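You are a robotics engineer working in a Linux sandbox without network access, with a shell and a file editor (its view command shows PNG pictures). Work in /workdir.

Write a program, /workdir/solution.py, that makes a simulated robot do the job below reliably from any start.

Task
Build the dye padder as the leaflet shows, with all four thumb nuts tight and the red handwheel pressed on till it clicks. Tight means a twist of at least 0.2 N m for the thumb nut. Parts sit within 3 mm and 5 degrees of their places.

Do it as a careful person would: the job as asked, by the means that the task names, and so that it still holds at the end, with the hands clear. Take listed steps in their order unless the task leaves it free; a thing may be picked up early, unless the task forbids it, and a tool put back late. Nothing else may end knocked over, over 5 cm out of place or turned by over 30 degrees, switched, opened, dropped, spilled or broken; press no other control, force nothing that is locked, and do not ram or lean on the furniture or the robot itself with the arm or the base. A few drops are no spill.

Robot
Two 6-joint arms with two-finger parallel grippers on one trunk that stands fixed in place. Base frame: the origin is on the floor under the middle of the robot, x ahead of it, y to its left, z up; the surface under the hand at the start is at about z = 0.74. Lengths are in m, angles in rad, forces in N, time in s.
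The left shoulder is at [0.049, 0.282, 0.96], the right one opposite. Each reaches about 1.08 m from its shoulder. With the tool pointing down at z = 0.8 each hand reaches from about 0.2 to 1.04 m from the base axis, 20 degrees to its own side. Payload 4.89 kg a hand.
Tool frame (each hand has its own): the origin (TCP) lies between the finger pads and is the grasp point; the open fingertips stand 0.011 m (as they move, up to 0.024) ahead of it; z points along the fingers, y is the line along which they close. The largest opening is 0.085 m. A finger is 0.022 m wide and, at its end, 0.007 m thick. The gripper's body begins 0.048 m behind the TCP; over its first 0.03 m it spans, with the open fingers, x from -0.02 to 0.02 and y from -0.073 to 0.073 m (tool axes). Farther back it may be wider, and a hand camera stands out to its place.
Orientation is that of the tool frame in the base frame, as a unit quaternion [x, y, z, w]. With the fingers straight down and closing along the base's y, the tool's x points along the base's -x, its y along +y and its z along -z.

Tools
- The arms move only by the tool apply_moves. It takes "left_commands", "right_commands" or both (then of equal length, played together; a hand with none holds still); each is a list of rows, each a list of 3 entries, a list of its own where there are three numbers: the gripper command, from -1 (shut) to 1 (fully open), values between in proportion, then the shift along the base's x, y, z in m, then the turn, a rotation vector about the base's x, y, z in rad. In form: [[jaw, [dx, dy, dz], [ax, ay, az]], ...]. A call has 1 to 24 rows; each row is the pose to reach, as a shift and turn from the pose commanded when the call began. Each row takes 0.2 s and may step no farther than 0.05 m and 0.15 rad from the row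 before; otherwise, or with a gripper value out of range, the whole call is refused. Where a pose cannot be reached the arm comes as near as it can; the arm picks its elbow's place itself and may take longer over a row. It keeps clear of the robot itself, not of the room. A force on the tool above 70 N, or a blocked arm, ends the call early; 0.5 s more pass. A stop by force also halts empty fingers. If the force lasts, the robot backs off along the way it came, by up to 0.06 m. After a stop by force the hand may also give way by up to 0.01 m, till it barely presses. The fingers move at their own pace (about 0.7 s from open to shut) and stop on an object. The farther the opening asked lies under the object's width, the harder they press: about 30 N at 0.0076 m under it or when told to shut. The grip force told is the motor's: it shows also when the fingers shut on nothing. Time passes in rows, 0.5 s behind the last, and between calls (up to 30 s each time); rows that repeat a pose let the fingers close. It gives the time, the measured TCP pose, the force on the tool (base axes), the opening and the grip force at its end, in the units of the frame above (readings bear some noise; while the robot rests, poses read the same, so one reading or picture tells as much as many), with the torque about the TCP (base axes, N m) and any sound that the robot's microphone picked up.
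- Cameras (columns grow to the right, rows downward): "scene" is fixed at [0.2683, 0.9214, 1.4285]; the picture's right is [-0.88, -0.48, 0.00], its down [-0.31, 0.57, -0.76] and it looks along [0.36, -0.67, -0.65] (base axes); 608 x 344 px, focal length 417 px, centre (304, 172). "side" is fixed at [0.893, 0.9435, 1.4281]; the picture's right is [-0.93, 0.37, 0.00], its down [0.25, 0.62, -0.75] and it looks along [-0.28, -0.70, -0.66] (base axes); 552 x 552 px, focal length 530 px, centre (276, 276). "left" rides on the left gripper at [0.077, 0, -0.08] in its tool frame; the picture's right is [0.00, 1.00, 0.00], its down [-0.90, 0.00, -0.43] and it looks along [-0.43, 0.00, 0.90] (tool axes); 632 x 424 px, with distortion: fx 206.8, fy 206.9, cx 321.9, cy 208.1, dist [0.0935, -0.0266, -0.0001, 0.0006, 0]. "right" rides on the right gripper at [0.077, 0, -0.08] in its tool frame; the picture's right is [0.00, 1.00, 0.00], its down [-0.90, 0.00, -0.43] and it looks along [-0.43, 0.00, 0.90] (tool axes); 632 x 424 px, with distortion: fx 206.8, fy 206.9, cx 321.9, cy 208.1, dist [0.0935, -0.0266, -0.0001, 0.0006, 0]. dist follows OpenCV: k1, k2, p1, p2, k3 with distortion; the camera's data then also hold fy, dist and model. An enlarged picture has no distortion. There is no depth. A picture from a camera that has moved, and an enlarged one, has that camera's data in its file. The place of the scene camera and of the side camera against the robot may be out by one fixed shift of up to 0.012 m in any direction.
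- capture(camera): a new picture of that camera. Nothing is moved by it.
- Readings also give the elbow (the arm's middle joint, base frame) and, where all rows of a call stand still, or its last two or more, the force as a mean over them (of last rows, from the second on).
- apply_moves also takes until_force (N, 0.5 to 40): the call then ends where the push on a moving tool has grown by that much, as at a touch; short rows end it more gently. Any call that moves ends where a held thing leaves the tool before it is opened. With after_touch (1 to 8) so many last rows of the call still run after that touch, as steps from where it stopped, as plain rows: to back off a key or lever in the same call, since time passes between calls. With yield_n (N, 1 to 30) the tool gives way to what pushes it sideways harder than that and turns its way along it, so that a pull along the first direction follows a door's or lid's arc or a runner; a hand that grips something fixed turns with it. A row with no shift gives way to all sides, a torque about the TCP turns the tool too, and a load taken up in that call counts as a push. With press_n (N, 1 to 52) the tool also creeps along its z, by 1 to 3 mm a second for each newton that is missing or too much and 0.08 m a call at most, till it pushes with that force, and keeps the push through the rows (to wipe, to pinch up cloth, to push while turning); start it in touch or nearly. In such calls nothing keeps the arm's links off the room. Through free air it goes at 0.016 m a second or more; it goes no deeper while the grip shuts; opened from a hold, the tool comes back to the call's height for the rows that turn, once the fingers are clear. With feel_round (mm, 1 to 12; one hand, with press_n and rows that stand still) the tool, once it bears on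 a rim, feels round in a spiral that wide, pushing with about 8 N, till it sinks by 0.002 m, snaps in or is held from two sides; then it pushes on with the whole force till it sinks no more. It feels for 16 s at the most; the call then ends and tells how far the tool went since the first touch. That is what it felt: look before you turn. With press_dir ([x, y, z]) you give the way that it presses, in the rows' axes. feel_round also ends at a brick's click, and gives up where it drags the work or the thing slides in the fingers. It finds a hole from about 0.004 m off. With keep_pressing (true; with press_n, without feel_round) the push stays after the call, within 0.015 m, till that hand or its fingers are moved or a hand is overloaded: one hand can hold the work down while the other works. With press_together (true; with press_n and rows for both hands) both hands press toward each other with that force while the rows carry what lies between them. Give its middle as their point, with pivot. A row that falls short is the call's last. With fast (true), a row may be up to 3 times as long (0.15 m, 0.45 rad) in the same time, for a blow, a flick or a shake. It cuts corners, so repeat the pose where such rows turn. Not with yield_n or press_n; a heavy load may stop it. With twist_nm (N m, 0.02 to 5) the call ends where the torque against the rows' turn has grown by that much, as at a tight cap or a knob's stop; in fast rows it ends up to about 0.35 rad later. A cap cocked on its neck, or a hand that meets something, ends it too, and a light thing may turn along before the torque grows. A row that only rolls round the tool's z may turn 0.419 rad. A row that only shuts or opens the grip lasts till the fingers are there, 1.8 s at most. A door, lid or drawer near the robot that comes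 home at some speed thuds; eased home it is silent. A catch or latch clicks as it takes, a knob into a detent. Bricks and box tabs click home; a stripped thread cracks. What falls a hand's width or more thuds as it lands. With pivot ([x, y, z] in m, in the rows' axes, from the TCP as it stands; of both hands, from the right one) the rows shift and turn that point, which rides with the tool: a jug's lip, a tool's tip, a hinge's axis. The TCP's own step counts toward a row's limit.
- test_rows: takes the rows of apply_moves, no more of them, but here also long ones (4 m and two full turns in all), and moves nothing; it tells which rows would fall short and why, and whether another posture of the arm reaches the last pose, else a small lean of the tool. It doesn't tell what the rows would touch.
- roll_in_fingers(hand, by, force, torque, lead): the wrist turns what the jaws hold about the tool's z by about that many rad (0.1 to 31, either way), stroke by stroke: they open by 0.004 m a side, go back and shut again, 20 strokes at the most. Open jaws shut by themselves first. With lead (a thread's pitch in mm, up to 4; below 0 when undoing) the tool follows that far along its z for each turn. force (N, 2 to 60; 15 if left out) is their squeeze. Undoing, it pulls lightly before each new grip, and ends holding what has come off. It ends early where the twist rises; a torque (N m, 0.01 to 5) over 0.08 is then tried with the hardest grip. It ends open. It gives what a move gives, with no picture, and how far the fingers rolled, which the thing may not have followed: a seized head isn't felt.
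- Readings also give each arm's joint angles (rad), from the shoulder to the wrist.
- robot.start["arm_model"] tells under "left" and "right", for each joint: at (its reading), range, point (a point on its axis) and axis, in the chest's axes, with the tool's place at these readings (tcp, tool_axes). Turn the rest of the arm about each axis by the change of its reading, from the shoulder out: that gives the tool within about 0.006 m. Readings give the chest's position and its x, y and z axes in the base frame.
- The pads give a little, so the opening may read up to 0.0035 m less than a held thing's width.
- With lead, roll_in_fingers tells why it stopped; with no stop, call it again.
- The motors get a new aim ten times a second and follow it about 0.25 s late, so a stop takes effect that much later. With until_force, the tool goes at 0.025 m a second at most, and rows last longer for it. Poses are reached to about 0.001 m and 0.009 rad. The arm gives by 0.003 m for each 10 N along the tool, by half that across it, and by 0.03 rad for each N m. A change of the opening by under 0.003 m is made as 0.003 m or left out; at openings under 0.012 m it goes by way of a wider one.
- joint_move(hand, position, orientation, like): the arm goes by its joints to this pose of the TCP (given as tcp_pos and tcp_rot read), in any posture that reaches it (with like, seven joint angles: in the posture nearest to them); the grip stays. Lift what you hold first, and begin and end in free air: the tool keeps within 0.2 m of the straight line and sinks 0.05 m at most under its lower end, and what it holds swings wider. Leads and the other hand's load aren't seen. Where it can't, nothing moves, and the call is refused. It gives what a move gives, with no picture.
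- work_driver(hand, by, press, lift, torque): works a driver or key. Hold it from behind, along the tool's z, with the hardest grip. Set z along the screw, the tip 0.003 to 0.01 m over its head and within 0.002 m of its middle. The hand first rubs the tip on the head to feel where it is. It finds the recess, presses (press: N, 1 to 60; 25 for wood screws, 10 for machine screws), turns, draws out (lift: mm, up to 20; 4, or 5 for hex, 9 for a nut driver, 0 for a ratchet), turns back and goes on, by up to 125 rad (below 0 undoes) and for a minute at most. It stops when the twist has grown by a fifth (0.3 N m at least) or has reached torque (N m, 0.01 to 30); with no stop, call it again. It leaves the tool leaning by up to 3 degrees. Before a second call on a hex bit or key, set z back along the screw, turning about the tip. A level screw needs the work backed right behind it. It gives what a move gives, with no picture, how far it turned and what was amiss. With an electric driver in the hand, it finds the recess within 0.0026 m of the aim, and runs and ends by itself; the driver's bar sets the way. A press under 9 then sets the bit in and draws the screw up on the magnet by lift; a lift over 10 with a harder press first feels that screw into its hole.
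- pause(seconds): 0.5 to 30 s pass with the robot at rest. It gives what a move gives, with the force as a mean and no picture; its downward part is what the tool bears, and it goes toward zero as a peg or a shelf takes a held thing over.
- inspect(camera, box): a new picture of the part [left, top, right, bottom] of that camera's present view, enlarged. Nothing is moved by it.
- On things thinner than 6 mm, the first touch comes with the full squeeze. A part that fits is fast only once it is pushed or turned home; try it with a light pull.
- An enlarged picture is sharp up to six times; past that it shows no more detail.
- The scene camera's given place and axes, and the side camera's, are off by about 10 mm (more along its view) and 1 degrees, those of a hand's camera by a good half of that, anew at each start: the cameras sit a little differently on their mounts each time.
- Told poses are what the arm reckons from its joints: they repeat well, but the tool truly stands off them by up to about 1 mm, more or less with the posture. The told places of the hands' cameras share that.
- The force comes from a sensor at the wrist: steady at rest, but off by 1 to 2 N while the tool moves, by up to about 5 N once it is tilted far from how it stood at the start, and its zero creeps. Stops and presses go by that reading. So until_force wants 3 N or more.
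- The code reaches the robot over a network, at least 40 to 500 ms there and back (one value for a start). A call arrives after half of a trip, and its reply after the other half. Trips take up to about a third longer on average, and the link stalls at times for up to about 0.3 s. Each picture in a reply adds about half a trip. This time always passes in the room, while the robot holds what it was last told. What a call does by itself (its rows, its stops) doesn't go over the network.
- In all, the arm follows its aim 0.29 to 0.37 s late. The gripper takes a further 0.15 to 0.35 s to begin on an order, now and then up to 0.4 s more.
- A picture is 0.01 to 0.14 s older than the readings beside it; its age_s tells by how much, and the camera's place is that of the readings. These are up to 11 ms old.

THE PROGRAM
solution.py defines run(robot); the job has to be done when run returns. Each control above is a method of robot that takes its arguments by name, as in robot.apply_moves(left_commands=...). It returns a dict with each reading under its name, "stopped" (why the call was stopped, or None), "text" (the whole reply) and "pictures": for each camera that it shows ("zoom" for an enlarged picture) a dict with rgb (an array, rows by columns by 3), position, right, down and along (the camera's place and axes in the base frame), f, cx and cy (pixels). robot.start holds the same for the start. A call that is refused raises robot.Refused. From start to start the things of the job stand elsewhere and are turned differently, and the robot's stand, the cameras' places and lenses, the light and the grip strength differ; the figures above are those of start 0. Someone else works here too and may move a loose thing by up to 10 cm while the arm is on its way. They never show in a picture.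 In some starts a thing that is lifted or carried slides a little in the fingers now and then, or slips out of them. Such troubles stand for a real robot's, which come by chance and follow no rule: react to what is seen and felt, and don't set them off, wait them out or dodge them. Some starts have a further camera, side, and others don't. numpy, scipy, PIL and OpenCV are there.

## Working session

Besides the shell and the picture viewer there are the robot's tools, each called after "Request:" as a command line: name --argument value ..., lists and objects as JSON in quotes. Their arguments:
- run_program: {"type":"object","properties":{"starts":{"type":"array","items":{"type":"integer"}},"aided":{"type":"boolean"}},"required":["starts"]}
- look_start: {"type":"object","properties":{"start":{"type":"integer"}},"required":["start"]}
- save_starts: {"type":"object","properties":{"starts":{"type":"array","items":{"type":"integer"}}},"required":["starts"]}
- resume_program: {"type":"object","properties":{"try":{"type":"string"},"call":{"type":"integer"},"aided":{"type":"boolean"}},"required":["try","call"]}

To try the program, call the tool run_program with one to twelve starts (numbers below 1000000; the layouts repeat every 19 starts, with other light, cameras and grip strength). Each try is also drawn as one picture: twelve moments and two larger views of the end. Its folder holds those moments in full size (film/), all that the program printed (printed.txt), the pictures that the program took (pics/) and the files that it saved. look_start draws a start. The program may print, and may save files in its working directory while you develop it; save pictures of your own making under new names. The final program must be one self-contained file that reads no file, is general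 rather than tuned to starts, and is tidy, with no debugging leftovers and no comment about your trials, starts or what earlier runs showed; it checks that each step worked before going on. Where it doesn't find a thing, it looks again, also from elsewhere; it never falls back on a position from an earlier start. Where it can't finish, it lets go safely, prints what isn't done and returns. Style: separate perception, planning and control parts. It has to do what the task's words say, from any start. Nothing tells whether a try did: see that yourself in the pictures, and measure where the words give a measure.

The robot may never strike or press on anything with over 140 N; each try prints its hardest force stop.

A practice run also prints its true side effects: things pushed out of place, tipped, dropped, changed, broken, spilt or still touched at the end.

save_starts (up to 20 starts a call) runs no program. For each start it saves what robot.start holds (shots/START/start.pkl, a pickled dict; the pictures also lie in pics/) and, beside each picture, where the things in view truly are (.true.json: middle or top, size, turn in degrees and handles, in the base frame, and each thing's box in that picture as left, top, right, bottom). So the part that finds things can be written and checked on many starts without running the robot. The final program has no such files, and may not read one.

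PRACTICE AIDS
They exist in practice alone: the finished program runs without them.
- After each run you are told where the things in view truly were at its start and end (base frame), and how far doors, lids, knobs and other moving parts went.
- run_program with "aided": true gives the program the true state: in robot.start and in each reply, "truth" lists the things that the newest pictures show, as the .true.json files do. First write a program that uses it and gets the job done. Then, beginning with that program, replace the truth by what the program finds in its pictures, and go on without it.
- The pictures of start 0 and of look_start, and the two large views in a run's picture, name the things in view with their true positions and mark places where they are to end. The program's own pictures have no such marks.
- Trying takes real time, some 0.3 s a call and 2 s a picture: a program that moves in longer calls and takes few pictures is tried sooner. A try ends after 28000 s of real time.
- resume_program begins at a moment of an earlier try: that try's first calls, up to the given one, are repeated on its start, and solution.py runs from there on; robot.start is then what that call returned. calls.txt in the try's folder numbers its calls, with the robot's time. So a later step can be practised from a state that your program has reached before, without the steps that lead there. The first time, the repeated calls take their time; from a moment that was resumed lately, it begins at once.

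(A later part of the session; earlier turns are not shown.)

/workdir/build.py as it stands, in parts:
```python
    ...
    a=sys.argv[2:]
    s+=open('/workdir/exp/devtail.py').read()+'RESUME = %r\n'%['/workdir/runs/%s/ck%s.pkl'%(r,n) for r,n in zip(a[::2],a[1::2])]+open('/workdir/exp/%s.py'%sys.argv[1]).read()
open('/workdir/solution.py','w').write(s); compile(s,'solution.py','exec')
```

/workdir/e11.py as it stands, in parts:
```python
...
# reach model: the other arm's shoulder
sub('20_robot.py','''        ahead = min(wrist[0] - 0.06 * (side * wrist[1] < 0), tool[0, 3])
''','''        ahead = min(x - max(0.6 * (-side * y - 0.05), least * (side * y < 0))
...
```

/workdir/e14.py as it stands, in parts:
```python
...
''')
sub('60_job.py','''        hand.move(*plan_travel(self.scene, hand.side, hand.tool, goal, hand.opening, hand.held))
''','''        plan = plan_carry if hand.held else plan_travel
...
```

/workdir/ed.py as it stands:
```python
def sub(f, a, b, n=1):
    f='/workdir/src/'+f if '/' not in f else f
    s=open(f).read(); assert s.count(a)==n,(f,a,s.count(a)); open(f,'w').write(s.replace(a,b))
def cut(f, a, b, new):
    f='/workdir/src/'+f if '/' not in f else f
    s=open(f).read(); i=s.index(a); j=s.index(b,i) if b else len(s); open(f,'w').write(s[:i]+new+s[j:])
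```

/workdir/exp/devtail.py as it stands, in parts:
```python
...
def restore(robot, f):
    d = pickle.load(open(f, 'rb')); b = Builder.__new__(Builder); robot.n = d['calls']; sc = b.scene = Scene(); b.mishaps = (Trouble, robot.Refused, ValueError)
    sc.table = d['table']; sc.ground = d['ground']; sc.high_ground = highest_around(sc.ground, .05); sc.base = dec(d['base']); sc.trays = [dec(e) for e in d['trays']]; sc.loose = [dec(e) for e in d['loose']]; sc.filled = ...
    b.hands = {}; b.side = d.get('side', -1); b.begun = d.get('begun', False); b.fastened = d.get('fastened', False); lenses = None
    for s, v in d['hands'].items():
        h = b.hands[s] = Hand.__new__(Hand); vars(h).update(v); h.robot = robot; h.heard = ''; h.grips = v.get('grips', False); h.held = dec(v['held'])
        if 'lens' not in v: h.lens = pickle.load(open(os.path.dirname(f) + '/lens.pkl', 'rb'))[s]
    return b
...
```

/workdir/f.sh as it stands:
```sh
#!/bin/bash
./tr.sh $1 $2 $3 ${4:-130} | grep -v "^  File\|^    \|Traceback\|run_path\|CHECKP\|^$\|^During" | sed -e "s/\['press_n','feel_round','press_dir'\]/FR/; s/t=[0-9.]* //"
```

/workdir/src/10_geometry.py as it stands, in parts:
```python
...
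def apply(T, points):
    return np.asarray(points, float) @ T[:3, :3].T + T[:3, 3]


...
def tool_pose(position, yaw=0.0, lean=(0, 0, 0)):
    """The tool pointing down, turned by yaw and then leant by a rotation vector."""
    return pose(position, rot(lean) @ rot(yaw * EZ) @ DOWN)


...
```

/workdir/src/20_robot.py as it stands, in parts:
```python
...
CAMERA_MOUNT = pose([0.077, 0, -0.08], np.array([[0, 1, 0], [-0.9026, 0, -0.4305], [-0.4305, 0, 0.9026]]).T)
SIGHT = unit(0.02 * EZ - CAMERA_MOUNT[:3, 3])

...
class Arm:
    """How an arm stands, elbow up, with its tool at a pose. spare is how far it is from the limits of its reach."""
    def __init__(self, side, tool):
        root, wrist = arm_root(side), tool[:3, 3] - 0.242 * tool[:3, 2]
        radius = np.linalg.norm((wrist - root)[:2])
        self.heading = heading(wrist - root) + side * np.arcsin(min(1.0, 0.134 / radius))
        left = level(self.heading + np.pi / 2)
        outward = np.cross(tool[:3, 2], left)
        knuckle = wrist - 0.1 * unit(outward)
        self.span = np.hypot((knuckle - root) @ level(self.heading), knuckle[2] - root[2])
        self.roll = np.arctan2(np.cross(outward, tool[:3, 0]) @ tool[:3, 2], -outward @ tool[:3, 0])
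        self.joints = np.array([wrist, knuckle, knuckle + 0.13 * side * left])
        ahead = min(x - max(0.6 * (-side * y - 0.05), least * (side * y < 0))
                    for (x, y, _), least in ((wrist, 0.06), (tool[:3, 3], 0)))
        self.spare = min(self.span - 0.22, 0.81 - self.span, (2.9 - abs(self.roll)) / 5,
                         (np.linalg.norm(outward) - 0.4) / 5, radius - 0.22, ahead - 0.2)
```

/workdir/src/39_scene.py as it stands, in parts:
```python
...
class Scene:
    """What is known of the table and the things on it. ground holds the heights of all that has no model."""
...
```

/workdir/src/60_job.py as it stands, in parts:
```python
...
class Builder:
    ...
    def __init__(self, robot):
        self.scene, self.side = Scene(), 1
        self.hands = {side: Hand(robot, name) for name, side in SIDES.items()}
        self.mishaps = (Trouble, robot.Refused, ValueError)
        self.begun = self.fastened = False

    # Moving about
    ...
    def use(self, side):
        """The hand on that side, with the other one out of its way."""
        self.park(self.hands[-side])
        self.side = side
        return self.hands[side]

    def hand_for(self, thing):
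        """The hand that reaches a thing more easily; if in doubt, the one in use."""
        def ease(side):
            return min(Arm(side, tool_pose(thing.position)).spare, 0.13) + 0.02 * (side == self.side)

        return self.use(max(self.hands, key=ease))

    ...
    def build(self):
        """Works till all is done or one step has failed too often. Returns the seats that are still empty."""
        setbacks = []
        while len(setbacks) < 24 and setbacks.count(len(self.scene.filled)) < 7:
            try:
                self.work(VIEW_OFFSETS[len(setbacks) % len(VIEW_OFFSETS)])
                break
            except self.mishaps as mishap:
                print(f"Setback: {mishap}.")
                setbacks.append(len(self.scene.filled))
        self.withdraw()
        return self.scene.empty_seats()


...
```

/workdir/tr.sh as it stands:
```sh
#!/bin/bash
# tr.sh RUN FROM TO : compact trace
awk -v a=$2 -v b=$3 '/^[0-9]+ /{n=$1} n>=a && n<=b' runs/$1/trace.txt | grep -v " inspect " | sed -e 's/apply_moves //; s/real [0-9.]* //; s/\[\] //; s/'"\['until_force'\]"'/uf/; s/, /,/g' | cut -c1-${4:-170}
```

```bash
cd /workdir && cat > e15.py <<'E'
from ed import *
sub('20_robot.py','''        self.spare = min(self.span - 0.22, 0.81 - self.span, (2.9 - abs(self.roll)) / 5,
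                         (np.linalg.norm(outward) - 0.4) / 5, radius - 0.22, ahead - 0.2)''','''        to_other_shoulder = np.linalg.norm(apply(tool, CAMERA_TIP)[:2] - (0.19, -0.37 * side))
        self.spare = min(self.span - 0.22, 0.81 - self.span, (2.9 - abs(self.roll)) / 5, radius - 0.22,
                         (np.linalg.norm(outward) - 0.4) / 5, ahead - 0.2, to_other_shoulder - 0.115)''')
sub('20_robot.py','SIGHT = unit','CAMERA_TIP = np.array([0.1, 0, -0.1])\nSIGHT = unit')
sub('60_job.py','''        """The hand that reaches a thing more easily; if in doubt, the one in use."""
        def ease(side):
            return min(Arm(side, tool_pose(thing.position)).spare, 0.13) + 0.02 * (side == self.side)
''','''        """The hand that reaches a thing more easily; if in doubt, the one in use, unless it has just failed."""
        def ease(side):
            spare = min(Arm(side, tool_pose(thing.position)).spare, 0.13)
            return spare + 0.02 * (side == self.side) - 0.08 * (side == self.failed_side)
''')
sub('60_job.py','''        self.scene, self.side = Scene(), 1
''','''        self.scene, self.side, self.failed_side = Scene(), 1, None
''')
sub('60_job.py','''                self.begun = self.fastened = False
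                return''','''                self.begun, self.fastened, self.failed_side = False, False, None
                return''')
sub('60_job.py','''                setbacks.append(len(self.scene.filled))
''','''                setbacks.append(len(self.scene.filled))
                self.failed_side = self.side
''')
sub('/workdir/exp/devtail.py',"b.hands = {}; ","b.hands = {}; b.failed_side = None; ")
E
python e15.py; ./f.sh 026_start293 975 1030 150; grep FOUND runs/026_start293/trace.txt | tail -2
```

```text
975 roll_in_fingers right 0 ['hand','by','torque','lead'] F[0.1,-0.5,0.1] M[0.1,-0.02,-0.01] w0.0384 g0.0 p[0.524,-0.0544,0.8875] {'fingers r
976 right 1 F[0.1,-0.2,0.3] M[0.06,-0.02,0.01] w0.0384 g0.0 p[0.524,-0.0544,0.8875]  
977 right 2 F[-0.3,-0.4,0.2] M[0.07,-0.07,0.0] w0.0384 g0.1 p[0.5248,-0.0553,0.8909]  
978 roll_in_fingers right 0 ['hand','by','torque','lead'] F[0.1,-0.5,0.3] M[0.07,0.0,0.01] w0.0381 g0.2 p[0.5244,-0.0542,0.8897] {'stopped': 
979 right 1 F[-0.2,-0.2,0.3] M[0.03,-0.06,0.01] w0.0459 g0.0 p[0.5244,-0.0542,0.8897]  
980 right 3 F[-0.2,-0.3,0.0] M[0.09,-0.07,0.0] w0.0459 g0.1 p[0.524,-0.054,0.9119]  
981 right 1 F[-0.4,-0.3,0.0] M[0.07,-0.08,0.0] w0.0853 g0.1 p[0.524,-0.054,0.9119]  
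982 right 9 F[-0.1,-0.8,0.0] M[0.12,-0.06,0.01] w0.0853 g0.0 p[0.5527,0.0315,0.9388]  
984 right 3 F[-0.1,-0.5,0.1] M[0.08,-0.06,0.01] w0.0853 g0.0 p[0.5285,-0.0532,0.9364]  
986 right 3 F[-0.1,-0.3,0.4] M[0.05,-0.04,0.02] w0.0853 g0.0 p[0.6089,-0.0887,0.9383]  
  refit_base base 0.87 seen 0.34 moved [-0.2  0.3 -0.  -0.  -0.1 -1.3]
SEATED 15 thumb nut 0.80 seen 1.00 [-0.5  0.   1.6] 1.6 mm 1.0 deg
988 right 6 F[-0.3,-0.6,0.0] M[0.1,-0.08,0.0] w0.0853 g0.1 p[0.6656,0.0781,0.8168]  
990 right 3 F[-0.1,-0.4,0.0] M[0.09,-0.03,0.03] w0.0853 g0.1 p[0.6422,-0.0059,0.815]  
992 right 3 F[-0.1,-0.6,-0.1] M[0.08,-0.05,0.03] w0.0853 g0.1 p[0.7218,-0.0421,0.8168]  
  refind thumb nut 0.85 seen 1.00 moved [ 0.3 -0.1 -0.2  9.9 -9.6  3.8]
  refind thumb nut 0.46 seen 1.00 moved [   0.4   -0.2   -0.2   91.4 -242.2  -38.6]
  refind thumb nut 0.86 seen 1.00 moved [-0.  -0.   0.1  5.5  2.2  2.1]
994 right 1 F[0.1,-0.1,0.1] M[0.02,0.0,0.0] w0.0332 g0.1 p[0.7214,-0.0418,0.8169]  
995 right 11 F[-0.4,-0.3,0.6] M[0.03,-0.05,0.03] w0.0332 g0.1 p[0.6152,-0.0091,0.8088]  
996 right 14 uf F[-0.6,-0.3,0.5] M[0.06,-0.1,0.05] w0.0332 g0.1 p[0.6294,-0.008,0.7719]  
997 right 1 F[-0.6,0.1,0.4] M[0.0,-0.08,0.02] w0.0251 g32.4 p[0.6292,-0.0079,0.771]  
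998 right 2 F[-0.3,0.0,0.7] M[0.03,-0.02,0.03] w0.0251 g32.9 p[0.6292,-0.0079,0.771]  
999 right 6 F[-0.5,-0.7,0.1] M[0.11,-0.09,0.05] w0.0251 g32.7 p[0.6292,-0.0081,0.8114]  
1000 right 17 F[-0.4,-0.1,-0.3] M[0.04,-0.11,0.01] w0.0251 g33.0 p[0.4819,-0.2293,0.9266]  
  held thumb nut 0.82 seen 0.78 moved [-0.1 -0.1 -0.1  0.7  2.1 -0. ]
  refit_base base 0.84 seen 0.34 moved [ 0.9  1.1  0.3  0.1 -0.2 -0.2]
1003 right 2 F[-0.3,-0.5,-0.1] M[0.1,-0.09,0.02] w0.0251 g32.6 p[0.4835,-0.2276,0.9202]  
1004 right 2 F[-0.2,-0.2,0.0] M[0.04,-0.09,-0.01] w0.0251 g32.9 p[0.4838,-0.2275,0.9165]  
1005 right 8 uf F[0.0,-0.6,0.5] M[0.02,-0.01,0.03] w0.0251 g33.4 p[0.4834,-0.2279,0.9095]  TOUCH
  held thumb nut 0.82 seen 0.79 moved [-0.  -0.  -0.1  0.2  2.7  0. ]
1007 right 2 FR F[-0.1,-0.1,0.8] M[0.06,-0.05,0.01] w0.0251 g32.8 p[0.4827,-0.228,0.9042] {'stopped': 'stop
1008 right 3 uf F[0.1,-0.2,0.5] M[0.07,-0.05,0.01] w0.0251 g33.2 p[0.4827,-0.228,0.9042]  TOUCH
  held thumb nut 0.83 seen 0.78 moved [-0.1  0.  -0.1 -0.7  0.8  0. ]
SLIDE True
1010 right 20 ['twist_nm'] F[0.1,-0.7,0.4] M[0.13,0.0,0.05] w0.0251 g33.1 p[0.4824,-0.228,0.9035]  
1011 right 1 F[-0.1,-0.3,0.5] M[0.09,-0.03,0.02] w0.0384 g0.1 p[0.4824,-0.228,0.9036]  
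1012 right 2 F[0.0,-0.3,0.3] M[0.06,-0.04,0.02] w0.0384 g0.0 p[0.4832,-0.2291,0.891]  
1013 roll_in_fingers right 0 ['hand','by','torque','lead'] F[0.0,-0.5,-0.1] M[0.09,-0.03,0.0] w0.0381 g0.1 p[0.483,-0.2277,0.8892] {'fingers 
1014 right 1 F[-0.1,-0.4,-0.1] M[0.07,-0.05,0.0] w0.0381 g0.0 p[0.483,-0.2277,0.8892]  
1015 right 2 F[-0.3,-0.5,0.0] M[0.08,-0.08,0.0] w0.0381 g0.0 p[0.4835,-0.2273,0.8912]  
1016 roll_in_fingers right 0 ['hand','by','torque','lead'] F[0.0,-0.2,0.2] M[0.05,-0.01,-0.01] w0.0381 g0.1 p[0.4824,-0.2283,0.8895] {'finger
1017 right 1 F[0.0,-0.4,0.1] M[0.09,-0.02,0.0] w0.0381 g0.0 p[0.4824,-0.2283,0.8895]  
1018 right 2 F[-0.3,-0.5,0.0] M[0.09,-0.06,0.0] w0.0381 g0.1 p[0.4842,-0.2279,0.8906]  
1019 roll_in_fingers right 0 ['hand','by','torque','lead'] F[-0.3,-0.4,-0.2] M[0.07,-0.08,0.0] w0.0381 g0.1 p[0.4824,-0.2283,0.8899] {'stoppe
1020 right 1 F[-0.4,-0.5,-0.2] M[0.09,-0.09,0.0] w0.0459 g0.0 p[0.4824,-0.2283,0.8899]  
1021 right 3 F[-0.1,-0.4,-0.2] M[0.06,-0.03,0.01] w0.0459 g0.0 p[0.4821,-0.2281,0.9117]  
1022 right 1 F[-0.1,-0.3,-0.2] M[0.05,-0.02,0.0] w0.0853 g0.1 p[0.4822,-0.2281,0.9117]  
1023 right 4 F[-0.3,-1.0,-0.1] M[0.15,-0.06,0.02] w0.0853 g0.1 p[0.5364,-0.1534,0.9392]  
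1025 right 3 F[-0.3,-0.1,0.0] M[0.04,-0.07,0.01] w0.0853 g0.0 p[0.4887,-0.2281,0.9366]  
1027 right 3 F[-0.3,-0.7,-0.4] M[0.12,-0.07,0.01] w0.0853 g0.0 p[0.5537,-0.2855,0.9384]  
  refit_base base 0.66 seen 0.24 moved [ 0.2  0.6  0.1 -0.4  0.1 -8.2]
SEATED 16 thumb nut 0.83 seen 1.00 [ 1.  -0.7  1.2] 1.7 mm 0.4 deg
Setback: no thumb nut is to be had.
1029 right 12 F[-0.4,-0.5,-0.1] M[0.1,-0.09,0.02] w0.0853 g0.1 p[0.3107,-0.6794,1.1012]  
1030 left 7 F[-0.5,-1.1,-0.8] M[0.16,-0.07,0.0] w0.0853 g0.1 p[0.4768,0.8386,1.0289]  
FOUND base 0.63 (485 -143 740); cap block 0.86 (902 -219 754); orange roller 0.85 (672 551 770); cap block 0.85 (927 -135 755); handwheel 0.84 (700 -237 762); thumb nut 0.82 (636 -60 751); spring buffer 0.80 (660 -106 757); spring buffer 0.80 (755 -192 757); spring buffer 0.79 (738 -8 757); thumb nut 0.78 (724 46 756); spring buffer 0.78 (772 -85 757); thumb nut 0.78 (636 -8 751); double block 0.76 (725 -92 770)
FOUND base 0.54 (485 -143 740); thumb nut 0.87 (730 -106 756); handwheel 0.81 (700 -237 762)
```

```bash
cd /workdir && ./f.sh 026_start299 108 160 150 | grep -v "^[0-9]* left [0-9]* F.*p\[.*1\.0"
```

```text
109 right 4 F[0.5,-0.5,0.3] M[0.1,0.09,0.04] w0.0851 g0.0 p[0.7782,-0.099,1.0868]  
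111 right 4 F[0.4,0.3,0.1] M[-0.03,0.06,0.0] w0.0851 g0.1 p[0.777,-0.0001,1.0869]  
113 right 4 F[1.0,-0.3,0.1] M[0.08,0.15,0.02] w0.0851 g0.1 p[0.7781,0.1001,1.0869]  
FOUND base 0.75 (614 290 740); handwheel 0.89 (543 -120 767); thumb nut 0.89 (628 -101 756); thumb nut 0.87 (502 -60 756); thumb nut 0.86 (598 -1 756)
115 right 22 F[-0.1,0.6,0.7] M[-0.09,0.01,0.03] w0.0851 g0.0 p[0.3094,-0.6786,1.1004]  
116 left 12 F[-0.4,1.0,-0.1] M[-0.19,-0.04,0.0] w0.0851 g0.1 p[0.6672,0.3982,0.971]  
118 left 5 F[0.0,-0.2,-0.2] M[0.0,0.01,0.01] w0.0851 g0.1 p[0.5721,0.2889,0.9674]  
120 left 5 F[-0.7,0.9,-1.2] M[-0.16,-0.09,0.0] w0.0851 g0.1 p[0.6686,0.1816,0.9716]  
  refit_base base 0.76 seen 1.00 moved [-0.1 -0.1 -0.3 -0.1 -0.2 -0.4]
122 left 1 F[-0.6,0.8,-0.6] M[-0.13,-0.09,-0.01] w0.0239 g0.0 p[0.6679,0.1803,0.9715]  
123 left 10 F[-0.4,-0.4,-0.1] M[0.04,-0.06,0.01] w0.0239 g0.0 p[0.611,0.3837,0.9168]  
124 left 18 uf F[-0.8,0.2,-0.4] M[-0.05,-0.08,0.02] w0.0239 g0.1 p[0.6112,0.3837,0.8472]  
125 left 1 F[-3.0,1.3,-0.3] M[-0.06,-0.06,0.02] w0.008 g31.0 p[0.6105,0.3841,0.8473]  
126 left 24 F[13.8,-0.6,-0.5] M[-0.22,-0.3,-0.04] w0.008 g31.2 p[0.3952,0.3041,0.8472]  
127 left 1 F[-0.2,1.2,-0.4] M[-0.17,-0.01,0.0] w0.0236 g0.0 p[0.3952,0.3041,0.8472]  
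128 left 3 F[-0.9,0.4,-0.1] M[-0.07,-0.11,-0.02] w0.0236 g0.0 p[0.391,0.304,0.917]  
129 left 1 F[-1.0,0.6,-0.5] M[-0.11,-0.13,-0.02] w0.0851 g0.1 p[0.3909,0.3039,0.917]  
130 left 20 F[-0.1,0.4,-0.2] M[-0.1,0.01,0.0] w0.0851 g0.0 p[0.538,0.3932,0.9704]  
132 left 5 F[-0.9,1.3,0.0] M[-0.21,-0.1,0.01] w0.0851 g0.1 p[0.443,0.2862,0.9676]  
134 left 5 F[-0.2,0.2,0.4] M[-0.07,-0.01,0.03] w0.0851 g0.1 p[0.5389,0.176,0.97]  
  refit_base base 0.71 seen 0.98 moved [  -2.2   -9.1    0.3   -0.4    0.4 -122.1]
136 left 6 F[-0.4,-0.1,0.0] M[-0.01,-0.07,0.01] w0.0851 g0.0 p[0.5375,0.3846,0.9718]  
138 left 5 F[0.6,0.2,-0.1] M[-0.03,0.1,0.02] w0.0851 g0.1 p[0.4409,0.2768,0.9673]  
140 left 5 F[-0.9,0.3,0.2] M[-0.08,-0.12,0.01] w0.0851 g0.1 p[0.5334,0.1661,0.9713]  
  refit_base base 0.74 seen 0.98 moved [ 0.2  0.1 -0.4  0.2 -0.2  4.2]
142 left 1 F[-1.3,0.3,0.2] M[-0.09,-0.17,0.01] w0.0239 g0.1 p[0.5334,0.1663,0.9714]  
143 left 6 F[-0.3,-0.4,0.5] M[0.05,-0.05,0.0] w0.0239 g0.1 p[0.3915,0.3078,0.9175]  
144 left 18 uf F[0.6,0.5,0.1] M[-0.12,0.08,0.01] w0.0239 g0.1 p[0.392,0.3074,0.8475]  
145 left 1 F[-2.0,-1.7,0.2] M[-0.1,-0.03,0.01] w0.008 g30.8 p[0.3915,0.307,0.8479]  
146 left 13 F[-1.5,10.5,0.0] M[-0.05,0.02,0.0] w0.008 g31.2 p[0.3715,0.1902,0.8466]  
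147 left 1 F[-0.4,0.8,0.2] M[-0.13,-0.05,-0.01] w0.0236 g0.0 p[0.3714,0.1903,0.8467]  
148 left 3 F[-0.4,-0.2,0.1] M[0.02,-0.05,0.02] w0.0236 g0.0 p[0.3717,0.1881,0.9172]  
149 left 1 F[-0.5,0.1,-0.1] M[-0.03,-0.07,0.03] w0.0851 g0.0 p[0.3718,0.188,0.9172]  
150 left 6 F[0.0,0.5,-0.6] M[-0.09,0.02,-0.02] w0.0851 g0.1 p[0.526,0.331,0.9709]  
152 left 5 F[-0.2,0.8,-0.3] M[-0.12,-0.02,0.02] w0.0851 g0.0 p[0.4164,0.2355,0.9665]  
154 left 5 F[-0.3,0.4,-0.2] M[-0.09,-0.04,0.03] w0.0851 g0.0 p[0.4967,0.1137,0.9709]  
  refit_base base 0.43 seen 1.00 moved [   4.8   -8.8   -0.1   -0.2   -0.3 -120.7]
Setback: the base is no longer where it was seen.
```

```bash
cd /workdir && for r in runs/02[26]*; do echo -n "$r: "; grep -A1 "^FOUND" $r/trace.txt | grep -v "^--" | paste - - | sed -e 's/FOUND base \([0-9.]*\).*filled \([0-9]*\)/\2:\1/' | tr '\n' ' '; echo; done; ./f.sh 026_start299 275 345 150
```

```text
runs/022_start190: 0:0.76 
runs/022_start191: 0:0.81 10:0.55 
runs/022_start192: 0:0.74 18:0.55 18:0.57 
runs/022_start193: 0:0.79 5:0.63 14:0.61 16:0.59 
runs/022_start194: 0:0.74 14:0.53 17:0.52 17:0.52 17:0.52 17:0.53 
runs/022_start197: 0:0.77 11:0.55 13:0.52 13:0.50 13:0.54 13:0.53 
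runs/022_start200: 0:0.80 13:0.53 13:0.61 13:0.59 13:0.53 
runs/022_start201: 0:0.68 14:0.51 14:0.50 16:0.50 17:0.49 17:0.50 17:0.52 17:0.50 
runs/022_start203: 0:0.81 
runs/022_start205: 0:0.73 10:0.51 16:0.53 16:0.52 16:0.54 
runs/022_start206: 0:0.70 15:0.51 
runs/022_start207: 0:0.80 14:0.54 17:0.57 17:0.55 17:0.54 17:0.57 
runs/026_start287: 0:0.76 
runs/026_start289: 0:0.74 5:0.65 
runs/026_start290: 0:0.75 
runs/026_start291: 0:0.80 3:0.73 15:0.58 
runs/026_start292: 0:0.77 9:0.55 18:0.55 
runs/026_start293: 0:0.79 6:0.63 6:0.64 6:0.63 17:0.54 
runs/026_start294: 0:0.79 2:0.71 2:0.76 2:0.74 9:0.60 
runs/026_start295: 0:0.80 13:0.57 18:0.63 18:0.63 18:0.57 18:0.63 18:0.61 
runs/026_start297: 0:0.76 13:0.50 
runs/026_start299: 0:0.75 0:0.75 4:0.62 17:0.54 
runs/026_start300: 0:0.77 
runs/026_start303: 0:0.77 12:0.54 15:0.57 
275 left 14 uf F[0.2,-0.4,0.1] M[0.05,0.02,0.04] w0.0199 g0.0 p[0.6908,0.4938,0.7735]  
276 left 1 F[0.1,-0.4,0.2] M[0.04,0.0,0.01] w0.0116 g30.4 p[0.6908,0.4938,0.7734]  
277 left 2 F[0.2,-0.3,0.2] M[0.02,0.03,0.02] w0.0116 g31.1 p[0.6908,0.4938,0.7734]  
278 left 6 F[-0.4,1.1,-0.9] M[-0.15,-0.05,0.02] w0.0116 g30.8 p[0.6912,0.4938,0.8132]  
279 left 9 F[-0.8,1.1,-0.1] M[-0.17,-0.13,0.0] w0.0116 g30.6 p[0.4694,0.2526,0.9214]  
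  held dip bar 0.84 seen 0.77 moved [ 0.1 -0.   0.   0.   0.1 -0.5]
  refit_base base 0.69 seen 0.50 moved [ 0.1  0.1  0.  -0.1  0.2  0.3]
282 left 2 F[0.0,-0.1,-0.5] M[0.0,-0.01,0.02] w0.0116 g30.7 p[0.4694,0.2535,0.9157]  
283 left 2 F[-0.5,0.5,-0.4] M[-0.08,-0.06,0.01] w0.0116 g30.9 p[0.47,0.2525,0.9112]  
284 left 8 uf F[-1.4,0.3,0.3] M[-0.05,-0.19,0.02] w0.0116 g30.8 p[0.4702,0.2527,0.9001]  
285 left 24 uf F[-0.4,0.1,0.0] M[-0.05,-0.07,0.02] w0.0116 g30.9 p[0.4708,0.2527,0.7933]  
286 left 8 uf F[-0.9,0.2,0.3] M[-0.06,-0.15,0.02] w0.0116 g30.6 p[0.4708,0.2528,0.7873]  TOUCH
  held dip bar 0.80 seen 0.65 moved [   1.4   -0.9   -5.5  -26.3 -122.4    6.7]
288 left 2 F[-5.6,0.8,2.9] M[-0.12,-0.29,-0.03] w0.0116 g30.7 p[0.4744,0.2525,0.7876]  
288 1 STRAIGHTENED
  held dip bar 0.75 seen 0.69 moved [ -1.4  -0.1  -5.9 -12.  -60.2 -10.4]
SLIDE True
290 left 1 F[-1.0,0.9,0.3] M[-0.13,-0.17,0.02] w0.0196 g0.0 p[0.4743,0.2526,0.7877]  
291 left 8 F[-0.7,0.2,-0.3] M[-0.05,-0.1,0.0] w0.0196 g0.1 p[0.475,0.2519,0.9122]  
292 left 1 F[-0.7,0.7,-0.6] M[-0.11,-0.1,0.01] w0.0851 g0.0 p[0.4751,0.2519,0.9121]  
293 left 7 F[-0.2,0.1,0.1] M[-0.05,-0.04,0.02] w0.0851 g0.1 p[0.4898,0.3529,0.8716]  
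295 left 4 F[-1.0,0.5,0.8] M[-0.11,-0.12,0.01] w0.0851 g0.1 p[0.4561,0.2465,0.8699]  
297 left 10 F[-0.4,0.1,-0.1] M[-0.03,-0.05,0.02] w0.0851 g0.0 p[0.5569,0.2006,0.8722]  
  refit_base base 0.76 seen 0.41 moved [ 0.2 -0.6 -0.1  0.1  0.2  4.9]
SEATED 1 dip bar 0.83 seen 0.91 [-2.  -1.6  0.9] 2.7 mm 0.4 deg
299 left 11 F[-0.3,0.2,0.7] M[-0.03,-0.04,0.01] w0.0851 g0.0 p[0.4908,0.3532,0.8727]  
301 left 4 F[-0.9,0.7,0.4] M[-0.1,-0.11,0.02] w0.0851 g0.1 p[0.4592,0.248,0.87]  
303 left 8 F[-0.7,0.5,0.3] M[-0.09,-0.1,0.02] w0.0851 g0.0 p[0.5595,0.2005,0.873]  
  refind dip bar 0.79 seen 0.90 moved [ 1.  -0.3  0.   0.   0.  -0.4]
  refind dip bar 0.79 seen 0.90 moved [ 0.1 -0.   0.  -0.  -0.   0.2]
305 left 1 F[-9.1,14.3,3.2] M[0.23,-0.01,-0.1] w0.022 g8.7 p[0.5577,0.2058,0.8732]  
306 left 13 F[-0.5,0.4,0.0] M[-0.07,-0.08,0.01] w0.0196 g0.0 p[0.485,0.2513,0.8236]  
307 left 14 uf F[-1.2,-0.1,0.6] M[0.01,-0.18,0.02] w0.0196 g0.1 p[0.4853,0.2513,0.7835]  
308 left 1 F[-1.1,-3.0,-0.4] M[-0.06,-0.06,-0.03] w0.0116 g30.7 p[0.4849,0.2504,0.7833]  
309 left 2 F[-1.0,-2.9,-0.3] M[-0.06,-0.04,-0.06] w0.0116 g30.7 p[0.4849,0.2504,0.7833]  
310 left 6 F[-0.5,0.4,-0.4] M[-0.08,-0.09,-0.01] w0.0116 g30.9 p[0.4848,0.2515,0.8238]  
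311 left 4 F[-0.1,0.6,-0.7] M[-0.12,-0.03,0.0] w0.0116 g30.8 p[0.4811,0.2505,0.918]  
  held dip bar 0.76 seen 0.77 moved [ 0.1  0.   0.  -0.6 -2.7 -1.6]
  refit_base base 0.75 seen 0.51 moved [  0.9  -0.6   0.    0.1   0.1 -17.1]
314 left 2 F[-0.9,0.5,0.6] M[-0.1,-0.12,0.01] w0.0116 g30.7 p[0.4833,0.2495,0.9115]  
315 left 2 F[-0.7,0.6,0.5] M[-0.12,-0.12,0.01] w0.0116 g30.9 p[0.4826,0.2488,0.9074]  
316 left 8 uf F[-1.2,0.3,0.5] M[-0.08,-0.16,0.04] w0.0116 g31.3 p[0.4828,0.2487,0.8964]  
317 left 24 uf F[-1.1,0.5,-0.2] M[-0.1,-0.15,0.03] w0.0116 g30.3 p[0.483,0.2488,0.7892]  
318 left 8 uf F[-0.3,0.3,0.8] M[-0.06,-0.03,-0.01] w0.0116 g31.2 p[0.4831,0.2489,0.7833]  TOUCH
  held dip bar 0.82 seen 0.63 moved [  -0.1   -0.5   -6.1  -23.1 -102.9    7.9]
320 left 2 F[-1.7,0.0,3.3] M[-0.05,-0.27,-0.01] w0.0116 g30.3 p[0.4861,0.2487,0.7828]  
320 1 STRAIGHTENED
  held dip bar 0.72 seen 0.69 moved [ -0.1   0.    0.  -10.2 -48.3  -2.5]
SLIDE True
322 left 1 F[-0.5,0.5,0.4] M[-0.09,-0.11,0.02] w0.0192 g0.1 p[0.4861,0.2486,0.7816]  
323 left 8 F[0.0,0.1,0.1] M[-0.04,0.0,-0.01] w0.0192 g0.1 p[0.4862,0.2489,0.9064]  
323 1 MENDED
324 left 1 F[-0.3,0.4,-0.1] M[-0.07,-0.05,-0.01] w0.0847 g0.0 p[0.4861,0.2489,0.9064]  
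325 left 7 F[-0.5,0.2,1.0] M[-0.03,-0.09,0.04] w0.0847 g0.2 p[0.4905,0.3517,0.8707]  
327 left 4 F[-0.6,0.4,0.1] M[-0.08,-0.08,0.0] w0.0847 g0.1 p[0.4579,0.2456,0.8698]  
329 left 10 F[-0.3,-0.4,0.2] M[0.04,-0.03,0.01] w0.0847 g0.0 p[0.5588,0.1993,0.8719]  
  refit_base base 0.78 seen 0.42 moved [-0.1 -0.3  0.1  0.2 -0.   4.4]
SEATED 1 dip bar 0.74 seen 0.89 [ 1.2 -1.  -0.9] 1.8 mm 4.0 deg
331 left 7 F[-0.8,0.8,0.3] M[-0.13,-0.09,0.01] w0.0847 g0.0 p[0.7999,0.1066,0.8527]  
333 left 4 F[-0.3,0.1,-0.1] M[-0.02,-0.03,0.03] w0.0847 g0.0 p[0.7125,0.0566,0.8496]  
335 left 4 F[-0.4,0.5,0.3] M[-0.07,-0.06,0.01] w0.0847 g0.1 p[0.7506,-0.037,0.8531]  
  refind bottom block 0.83 seen 1.00 moved [-0.8 -0.   2.  -8.  -4.   5.8]
  refind bottom block 0.82 seen 1.00 moved [ 0.  -0.   0.   0.2  0.2  0. ]
337 left 1 F[-0.4,0.6,0.6] M[-0.1,-0.05,0.0] w0.0279 g0.0 p[0.7505,-0.037,0.8529]  
338 left 4 F[-0.3,0.1,0.0] M[-0.02,-0.04,0.0] w0.0279 g0.1 p[0.7184,0.0554,0.8401]  
339 left 14 uf F[-0.6,0.0,1.2] M[-0.02,-0.07,0.03] w0.0279 g0.1 p[0.7182,0.0548,0.7995]  
340 left 1 F[-0.7,0.0,1.7] M[-0.06,-0.09,0.04] w0.0199 g30.6 p[0.7182,0.0547,0.7997]  
341 left 2 F[-0.5,-0.2,1.4] M[-0.05,-0.08,0.04] w0.0199 g31.0 p[0.7182,0.0547,0.7997]  
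342 left 6 F[-0.1,-0.2,-0.4] M[0.0,-0.02,0.01] w0.0199 g30.3 p[0.718,0.0549,0.8403]  
343 left 18 F[-0.4,-0.5,-0.8] M[0.06,-0.04,-0.01] w0.0199 g31.4 p[0.5434,0.181,0.9476]  
  held bottom block 0.79 seen 0.81 moved [ 0.1 -0.1 -0.1  3.1  0.   2.3]
  refit_base base 0.81 seen 0.46 moved [ 0.2  1.8  0.   0.5 -0.2  6.4]
```

```bash
cd /workdir && ./f.sh 026_start299 400 431 150; ./f.sh 026_start299 510 545 150 | head -40
```

```text
  refind black roller 0.79 seen 1.00 moved [ 0.  -0.6  0.8 -2.8  0.2 -0.2]
  refind black roller 0.71 seen 0.98 moved [ 0.  -0.6  0.8  3.2 -0.2 -0.2]
  refind black roller 0.79 seen 1.00 moved [-0.  -0.   0.   0.2 -0.  -0. ]
401 left 1 F[-0.9,-0.2,0.3] M[-0.01,-0.13,0.02] w0.0485 g0.1 p[0.6883,0.5275,0.9031]  
402 left 9 F[-1.4,0.3,0.0] M[-0.05,-0.18,0.02] w0.0485 g0.1 p[0.5908,0.5915,0.8249]  
403 left 14 uf F[-0.4,-0.3,1.5] M[0.03,-0.05,0.01] w0.0485 g0.1 p[0.5905,0.5908,0.7853]  
404 left 1 F[-0.3,0.5,1.1] M[0.42,-0.06,0.04] w0.0391 g30.6 p[0.5905,0.5908,0.7855]  
405 left 2 F[-0.4,-1.1,0.3] M[0.18,-0.18,-0.07] w0.0391 g30.6 p[0.5905,0.5908,0.7855]  
406 left 6 F[-1.0,0.4,-2.6] M[-0.07,-0.12,-0.02] w0.0391 g30.7 p[0.5908,0.5913,0.8253]  
407 left 14 F[-0.6,-0.1,-2.7] M[-0.01,-0.08,0.03] w0.0391 g30.8 p[0.4598,0.1983,0.9309]  
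  held black roller 0.83 seen 0.88 moved [-0.2 -0.1 -0.7 -0.1 -0.3  2.3]
  refit_base base 0.80 seen 0.28 moved [-0.5  0.6  0.1  0.   0.2  4.6]
410 left 2 F[-0.6,-0.1,-3.1] M[-0.03,-0.05,0.03] w0.0391 g31.0 p[0.4591,0.1992,0.9256]  
411 left 2 F[-0.4,0.7,-2.0] M[-0.11,-0.06,0.03] w0.0391 g30.9 p[0.4599,0.1998,0.9218]  
412 left 8 uf F[-0.4,-0.1,-2.9] M[0.01,-0.03,0.03] w0.0391 g30.5 p[0.4603,0.1995,0.9107]  
413 left 23 uf F[-0.6,0.1,-2.3] M[-0.05,-0.1,0.01] w0.0391 g30.9 p[0.4605,0.1994,0.8103]  
414 left 8 uf F[-0.4,0.2,-2.4] M[-0.06,-0.1,0.02] w0.0391 g30.7 p[0.4607,0.199,0.8034]  TOUCH
  held black roller 0.73 seen 0.95 moved [-0.1 -0.2  0.1  0.   0.1 -0.1]
SLIDE True
416 left 1 F[-0.7,0.6,-0.1] M[-0.12,-0.11,0.02] w0.0467 g0.0 p[0.46,0.1999,0.8033]  
417 left 7 F[-1.0,-0.1,0.3] M[0.01,-0.12,-0.01] w0.0467 g0.0 p[0.4599,0.1997,0.922]  
418 left 1 F[-1.2,-0.1,0.3] M[0.0,-0.15,0.0] w0.0851 g0.0 p[0.4599,0.1997,0.922]  
419 left 4 F[-1.2,0.4,0.4] M[-0.08,-0.16,0.03] w0.0851 g0.0 p[0.523,0.2827,0.9215]  
421 left 4 F[0.0,0.2,-0.2] M[-0.05,0.0,0.02] w0.0851 g0.1 p[0.4212,0.2049,0.9185]  
423 left 4 F[-0.3,0.6,-0.1] M[-0.12,-0.02,0.0] w0.0851 g0.0 p[0.4829,0.0936,0.9211]  
  refit_base base 0.68 seen 0.50 moved [ 0.4  0.8 -0.1  0.3  0.1 -4.2]
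SEATED 4 none
425 left 6 F[-0.5,-0.1,-0.1] M[-0.01,-0.07,0.02] w0.0851 g0.1 p[0.5232,0.2816,0.9299]  
427 left 4 F[-0.3,0.8,0.2] M[-0.13,-0.02,0.03] w0.0851 g0.0 p[0.4211,0.2054,0.9264]  
429 left 4 F[-1.0,-0.1,0.8] M[-0.03,-0.11,0.03] w0.0851 g0.0 p[0.4838,0.0925,0.9294]  
  refit_base base 0.67 seen 0.51 moved [-0.3  0.4  0.1  0.3  0.2 -0.5]
SEATED 4 none
Setback: the black roller does not sit in its place.
431 left 17 F[-0.1,-0.7,0.6] M[0.08,-0.03,0.02] w0.0851 g0.1 p[0.4576,0.7595,1.0686]  
510 right 12 F[-0.5,-0.6,1.7] M[0.08,-0.08,0.01] w0.0851 g0.0 p[0.4161,0.3072,0.9235]  
512 right 4 F[0.1,-0.1,1.0] M[0.0,0.02,-0.01] w0.0851 g0.1 p[0.4296,0.1781,0.9207]  
514 right 4 F[-0.1,-0.2,1.3] M[0.01,-0.03,0.0] w0.0851 g0.0 p[0.5586,0.1759,0.9245]  
  refit_base base 0.76 seen 0.53 moved [ 0.4 -0.  -0.5  0.2 -1.8 -0.1]
SEATED 4 black roller 0.77 seen 0.92 [-1.   0.  -1.3] 1.7 mm 0.1 deg
516 right 7 F[0.2,-0.5,0.9] M[0.05,0.04,0.0] w0.0851 g0.1 p[0.75,0.0456,0.8556]  
518 right 4 F[0.4,1.2,1.7] M[-0.19,0.07,0.02] w0.0851 g0.1 p[0.7123,-0.0473,0.854]  
520 right 4 F[0.1,0.2,1.1] M[-0.06,0.02,0.0] w0.0851 g0.1 p[0.8005,-0.0971,0.8558]  
  refind double block 0.83 seen 1.00 moved [ 0.  -0.   0.5 -1.8 -5.8  1.4]
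  refind double block 0.83 seen 1.00 moved [ 0.  -0.  -0.   0.1  0.  -0.1]
522 right 1 F[0.0,0.2,1.0] M[-0.04,0.0,0.0] w0.0276 g0.0 p[0.8004,-0.0969,0.8559]  
523 right 4 F[0.4,-0.3,1.0] M[0.02,0.05,0.02] w0.0276 g0.1 p[0.7188,-0.0446,0.8404]  
524 right 14 uf F[0.9,-0.1,1.3] M[0.0,0.12,0.02] w0.0276 g0.1 p[0.7188,-0.0447,0.8007]  
525 right 1 F[1.1,-0.2,1.3] M[-0.03,0.13,0.02] w0.0199 g31.0 p[0.7188,-0.0447,0.8009]  
526 right 2 F[0.8,-0.2,1.5] M[-0.03,0.08,0.01] w0.0199 g31.2 p[0.7188,-0.0447,0.8009]  
527 right 6 F[0.7,0.1,-0.2] M[-0.02,0.11,0.0] w0.0199 g31.2 p[0.7185,-0.0449,0.841]  
528 right 18 F[0.1,-0.7,-0.1] M[0.08,0.01,0.0] w0.0199 g30.6 p[0.5434,0.1817,0.9484]  
  held double block 0.82 seen 0.86 moved [-0.4 -0.7 -1.3 -5.9 -7.  -3.6]
  refit_base base 0.78 seen 0.49 moved [-0.2  0.5  0.   0.4 -0.2  4.2]
531 right 2 F[0.5,-0.5,0.6] M[0.04,0.07,0.02] w0.0199 g30.7 p[0.543,0.1827,0.943]  
532 right 2 F[-0.5,-0.1,0.7] M[-0.01,-0.06,0.01] w0.0199 g31.3 p[0.544,0.1834,0.9387]  
533 right 8 uf F[-0.2,0.0,2.0] M[-0.01,0.0,0.0] w0.0199 g30.6 p[0.5438,0.1836,0.9326]  TOUCH
534 right 2 FR F[0.2,-0.6,0.9] M[0.04,0.07,0.01] w0.0199 g30.6 p[0.5424,0.1815,0.8528] {'the right tool went
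535 right 2 uf F[0.2,0.1,0.7] M[-0.05,0.0,0.01] w0.0199 g30.5 p[0.5425,0.1814,0.8471]  
536 right 8 uf F[0.4,0.4,1.2] M[-0.08,0.08,0.02] w0.0199 g31.0 p[0.5425,0.1818,0.8407]  TOUCH
  held double block 0.84 seen 0.57 moved [ 0.1 -0.  -0.  -4.  -4.4  0.2]
SLIDE True
538 right 1 F[0.2,0.2,1.1] M[-0.04,0.03,0.03] w0.0276 g0.0 p[0.5426,0.1818,0.8408]  
539 right 6 F[0.0,-0.1,0.6] M[0.0,0.0,0.0] w0.0276 g0.1 p[0.5424,0.1816,0.9392]  
540 right 1 F[-0.2,0.0,0.4] M[-0.01,-0.02,0.0] w0.0851 g0.0 p[0.5424,0.1817,0.9392]  
541 right 6 F[-0.2,-0.5,0.7] M[0.04,-0.04,0.02] w0.0851 g0.1 p[0.5372,0.2794,0.8976]  
543 right 8 F[0.3,-0.3,0.6] M[0.03,0.04,0.03] w0.0851 g0.1 p[0.5386,0.1783,0.8957]  
545 right 8 F[0.3,0.4,1.6] M[-0.06,0.03,0.02] w0.0851 g0.0 p[0.6382,0.1647,0.8972]  
```

```bash
cd /workdir && ./f.sh 026_start292 186 235 150 | grep -v "F\[.*g0\.[0-9] "; ./f.sh 026_start292 474 488 150; for r in runs/026*; do grep -h "^SEATED 1 " $r/trace.txt; done
```

```text
  refit_base base 0.79 seen 0.49 moved [ 0.5 -0.1  0.2  0.5  0.   7.6]
187 left 2 F[0.6,-0.2,-0.8] M[0.03,0.08,-0.01] w0.012 g31.4 p[0.4493,0.166,0.9163]  
188 left 2 F[0.3,0.2,-0.5] M[-0.04,0.04,-0.01] w0.012 g31.7 p[0.4487,0.165,0.9115]  
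189 left 8 uf F[0.0,0.1,-0.3] M[0.0,0.01,-0.01] w0.012 g31.6 p[0.4488,0.1651,0.9007]  
190 left 24 uf F[0.1,0.4,-0.8] M[-0.04,0.0,0.01] w0.012 g31.5 p[0.4488,0.165,0.793]  
191 left 8 uf F[0.3,0.1,0.4] M[-0.04,0.04,-0.01] w0.012 g31.9 p[0.449,0.1651,0.7884]  TOUCH
  held dip bar 0.79 seen 0.67 moved [-0.   0.  -0.  -6.1  4.4  2.4]
193 left 2 FR F[-4.9,10.0,7.0] M[0.14,0.05,-0.34] w0.012 g32.1 p[0.4493,0.1635,0.7874] {'the left tool went 
194 left 4 uf F[-1.8,2.4,0.3] M[0.06,0.02,-0.12] w0.0117 g31.8 p[0.4491,0.163,0.7873]  TOUCH
  held dip bar 0.76 seen 0.63 moved [-0.1  0.1  0.  -1.5  1.1 -2.8]
SLIDE True
  refit_base base 0.81 seen 0.35 moved [-0.8 -0.4  0.3 -0.1 -0.1 -1.4]
SEATED 1 dip bar 0.92 seen 0.92 [-2.7 -1.4  1.6] 3.5 mm 0.3 deg
  refind dip bar 0.91 seen 0.93 moved [ 0.1  0.1 -0.  -0.   0.   0. ]
  refind dip bar 0.91 seen 0.93 moved [-0.   0.  -0.  -0.   0.  -0.1]
214 left 1 F[-0.1,0.0,-0.3] M[0.01,-0.02,-0.01] w0.0117 g31.8 p[0.4403,0.1528,0.7846]  
215 left 2 F[-0.1,0.0,-0.5] M[0.0,-0.03,-0.01] w0.0117 g32.0 p[0.4403,0.1528,0.7846]  
216 left 6 F[0.1,0.0,-0.9] M[0.0,0.02,-0.03] w0.0117 g31.5 p[0.4404,0.1526,0.8245]  
217 left 4 F[0.1,0.2,-1.3] M[-0.04,0.03,-0.01] w0.0117 g31.6 p[0.4408,0.156,0.9181]  
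  held dip bar 0.84 seen 0.73 moved [ 0.3 -0.2 -0.  -2.9  2.1 -0.3]
  refit_base base 0.83 seen 0.47 moved [ 0.  -0.   0.2  0.1  0.2 -5.9]
220 left 2 F[-0.2,-0.2,-0.4] M[0.01,0.0,-0.02] w0.0117 g31.7 p[0.4414,0.1553,0.911]  
221 left 2 F[-0.4,-0.1,-0.6] M[0.0,-0.06,-0.03] w0.0117 g32.1 p[0.4406,0.1545,0.9087]  
222 left 8 uf F[-0.1,-0.4,-0.2] M[0.04,0.0,0.01] w0.0117 g32.0 p[0.4404,0.1549,0.898]  
223 left 24 uf F[0.4,0.1,-0.5] M[-0.07,0.03,-0.02] w0.0117 g31.8 p[0.441,0.155,0.7912]  
224 left 8 uf F[-0.2,-0.5,0.3] M[0.06,-0.03,-0.01] w0.0117 g32.0 p[0.4411,0.1547,0.7845]  TOUCH
  held dip bar 0.83 seen 0.60 moved [-0.   0.   0.   0.1 -0.   1.4]
SLIDE True
227 1 MENDED
  refit_base base 0.81 seen 0.35 moved [ 0.7 -0.   0.3 -0.  -0.2  0.2]
SEATED 1 dip bar 0.75 seen 0.90 [-0.6 -0.4 -1.4] 1.6 mm 3.4 deg
474 right 4 F[-0.7,-1.0,0.5] M[0.13,-0.09,0.01] w0.0852 g0.0 p[0.4523,0.1247,0.922]  
  refit_base base 0.79 seen 0.47 moved [-0.5 -0.3 -0.1  0.1 -0.6  7.3]
SEATED 8 cap block 0.90 seen 0.84 [-0.1 -0.2  1.3] 1.4 mm 0.4 deg
476 right 10 F[-1.0,-0.8,0.2] M[0.09,-0.14,0.0] w0.0852 g0.0 p[0.7613,-0.0591,0.8433]  
478 right 4 F[-0.6,-0.4,0.7] M[0.06,-0.08,0.01] w0.0852 g0.0 p[0.713,-0.1462,0.8409]  
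480 right 4 F[-0.7,-0.1,0.7] M[0.0,-0.1,0.01] w0.0852 g0.1 p[0.7921,-0.2057,0.8431]  
  refind cap block 0.92 seen 1.00 moved [ 0.2 -0.4  0.3  0.8  0.5  0.5]
  refind cap block 0.92 seen 1.00 moved [-0.  -0.   0.  -0.2 -0.3  0. ]
482 right 12 F[-0.3,-0.7,0.7] M[0.09,-0.05,0.0] w0.0852 g0.1 p[0.717,-0.1452,0.807]  
483 right 14 uf F[-1.1,-0.8,0.4] M[0.1,-0.17,0.02] w0.0852 g0.0 p[0.7176,-0.1449,0.7664]  
484 right 1 F[-2.3,-0.8,10.4] M[0.09,-0.07,0.02] w0.0 g21.9 p[0.7173,-0.1445,0.7717]  
485 right 2 F[-2.6,-0.9,10.4] M[0.1,-0.11,0.02] w0.0 g21.7 p[0.7173,-0.1445,0.7717]  
486 right 1 F[-1.0,-0.8,0.4] M[0.11,-0.14,0.01] w0.0849 g0.1 p[0.7173,-0.1446,0.7714]  
487 right 2 F[-0.6,-0.9,0.6] M[0.12,-0.09,0.0] w0.0849 g0.0 p[0.7177,-0.1448,0.8069]  
Setback: the fingers did not close on the cap block.
488 right 18 F[-0.4,-0.4,0.4] M[0.05,-0.04,0.0] w0.0849 g0.0 p[0.3094,-0.68,1.1013]  
SEATED 1 dip bar 0.71 seen 0.88 [-0.4 -0.2 -1.2] 1.3 mm 1.3 deg
SEATED 1 dip bar 0.86 seen 0.90 [2.  0.5 0.5] 2.2 mm 0.7 deg
SEATED 1 dip bar 0.73 seen 0.88 [ 0.9  0.2 -1.1] 1.4 mm 1.9 deg
SEATED 1 dip bar 0.94 seen 0.92 [0.2 0.3 0.6] 0.7 mm 0.2 deg
SEATED 1 dip bar 0.92 seen 0.92 [-2.7 -1.4  1.6] 3.5 mm 0.3 deg
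SEATED 1 dip bar 0.75 seen 0.90 [-0.6 -0.4 -1.4] 1.6 mm 3.4 deg
SEATED 1 dip bar 0.86 seen 0.91 [ 1.2 -1.1  0.1] 1.6 mm 0.5 deg
SEATED 1 dip bar 0.92 seen 0.89 [ 1.1 -1.2  0.5] 1.8 mm 0.6 deg
SEATED 1 dip bar 0.94 seen 0.90 [-0.  -1.   0.5] 1.1 mm 0.5 deg
SEATED 1 dip bar 0.93 seen 0.89 [-0.2 -1.4  1.1] 1.8 mm 0.1 deg
SEATED 1 dip bar 0.83 seen 0.91 [-2.  -1.6  0.9] 2.7 mm 0.4 deg
SEATED 1 dip bar 0.74 seen 0.89 [ 1.2 -1.  -0.9] 1.8 mm 4.0 deg
SEATED 1 dip bar 0.78 seen 0.88 [-0.  -0.4  0.1] 0.4 mm 0.6 deg
SEATED 1 dip bar 0.64 seen 0.86 [-1.   0.7 -3.5] 3.7 mm 4.8 deg
```

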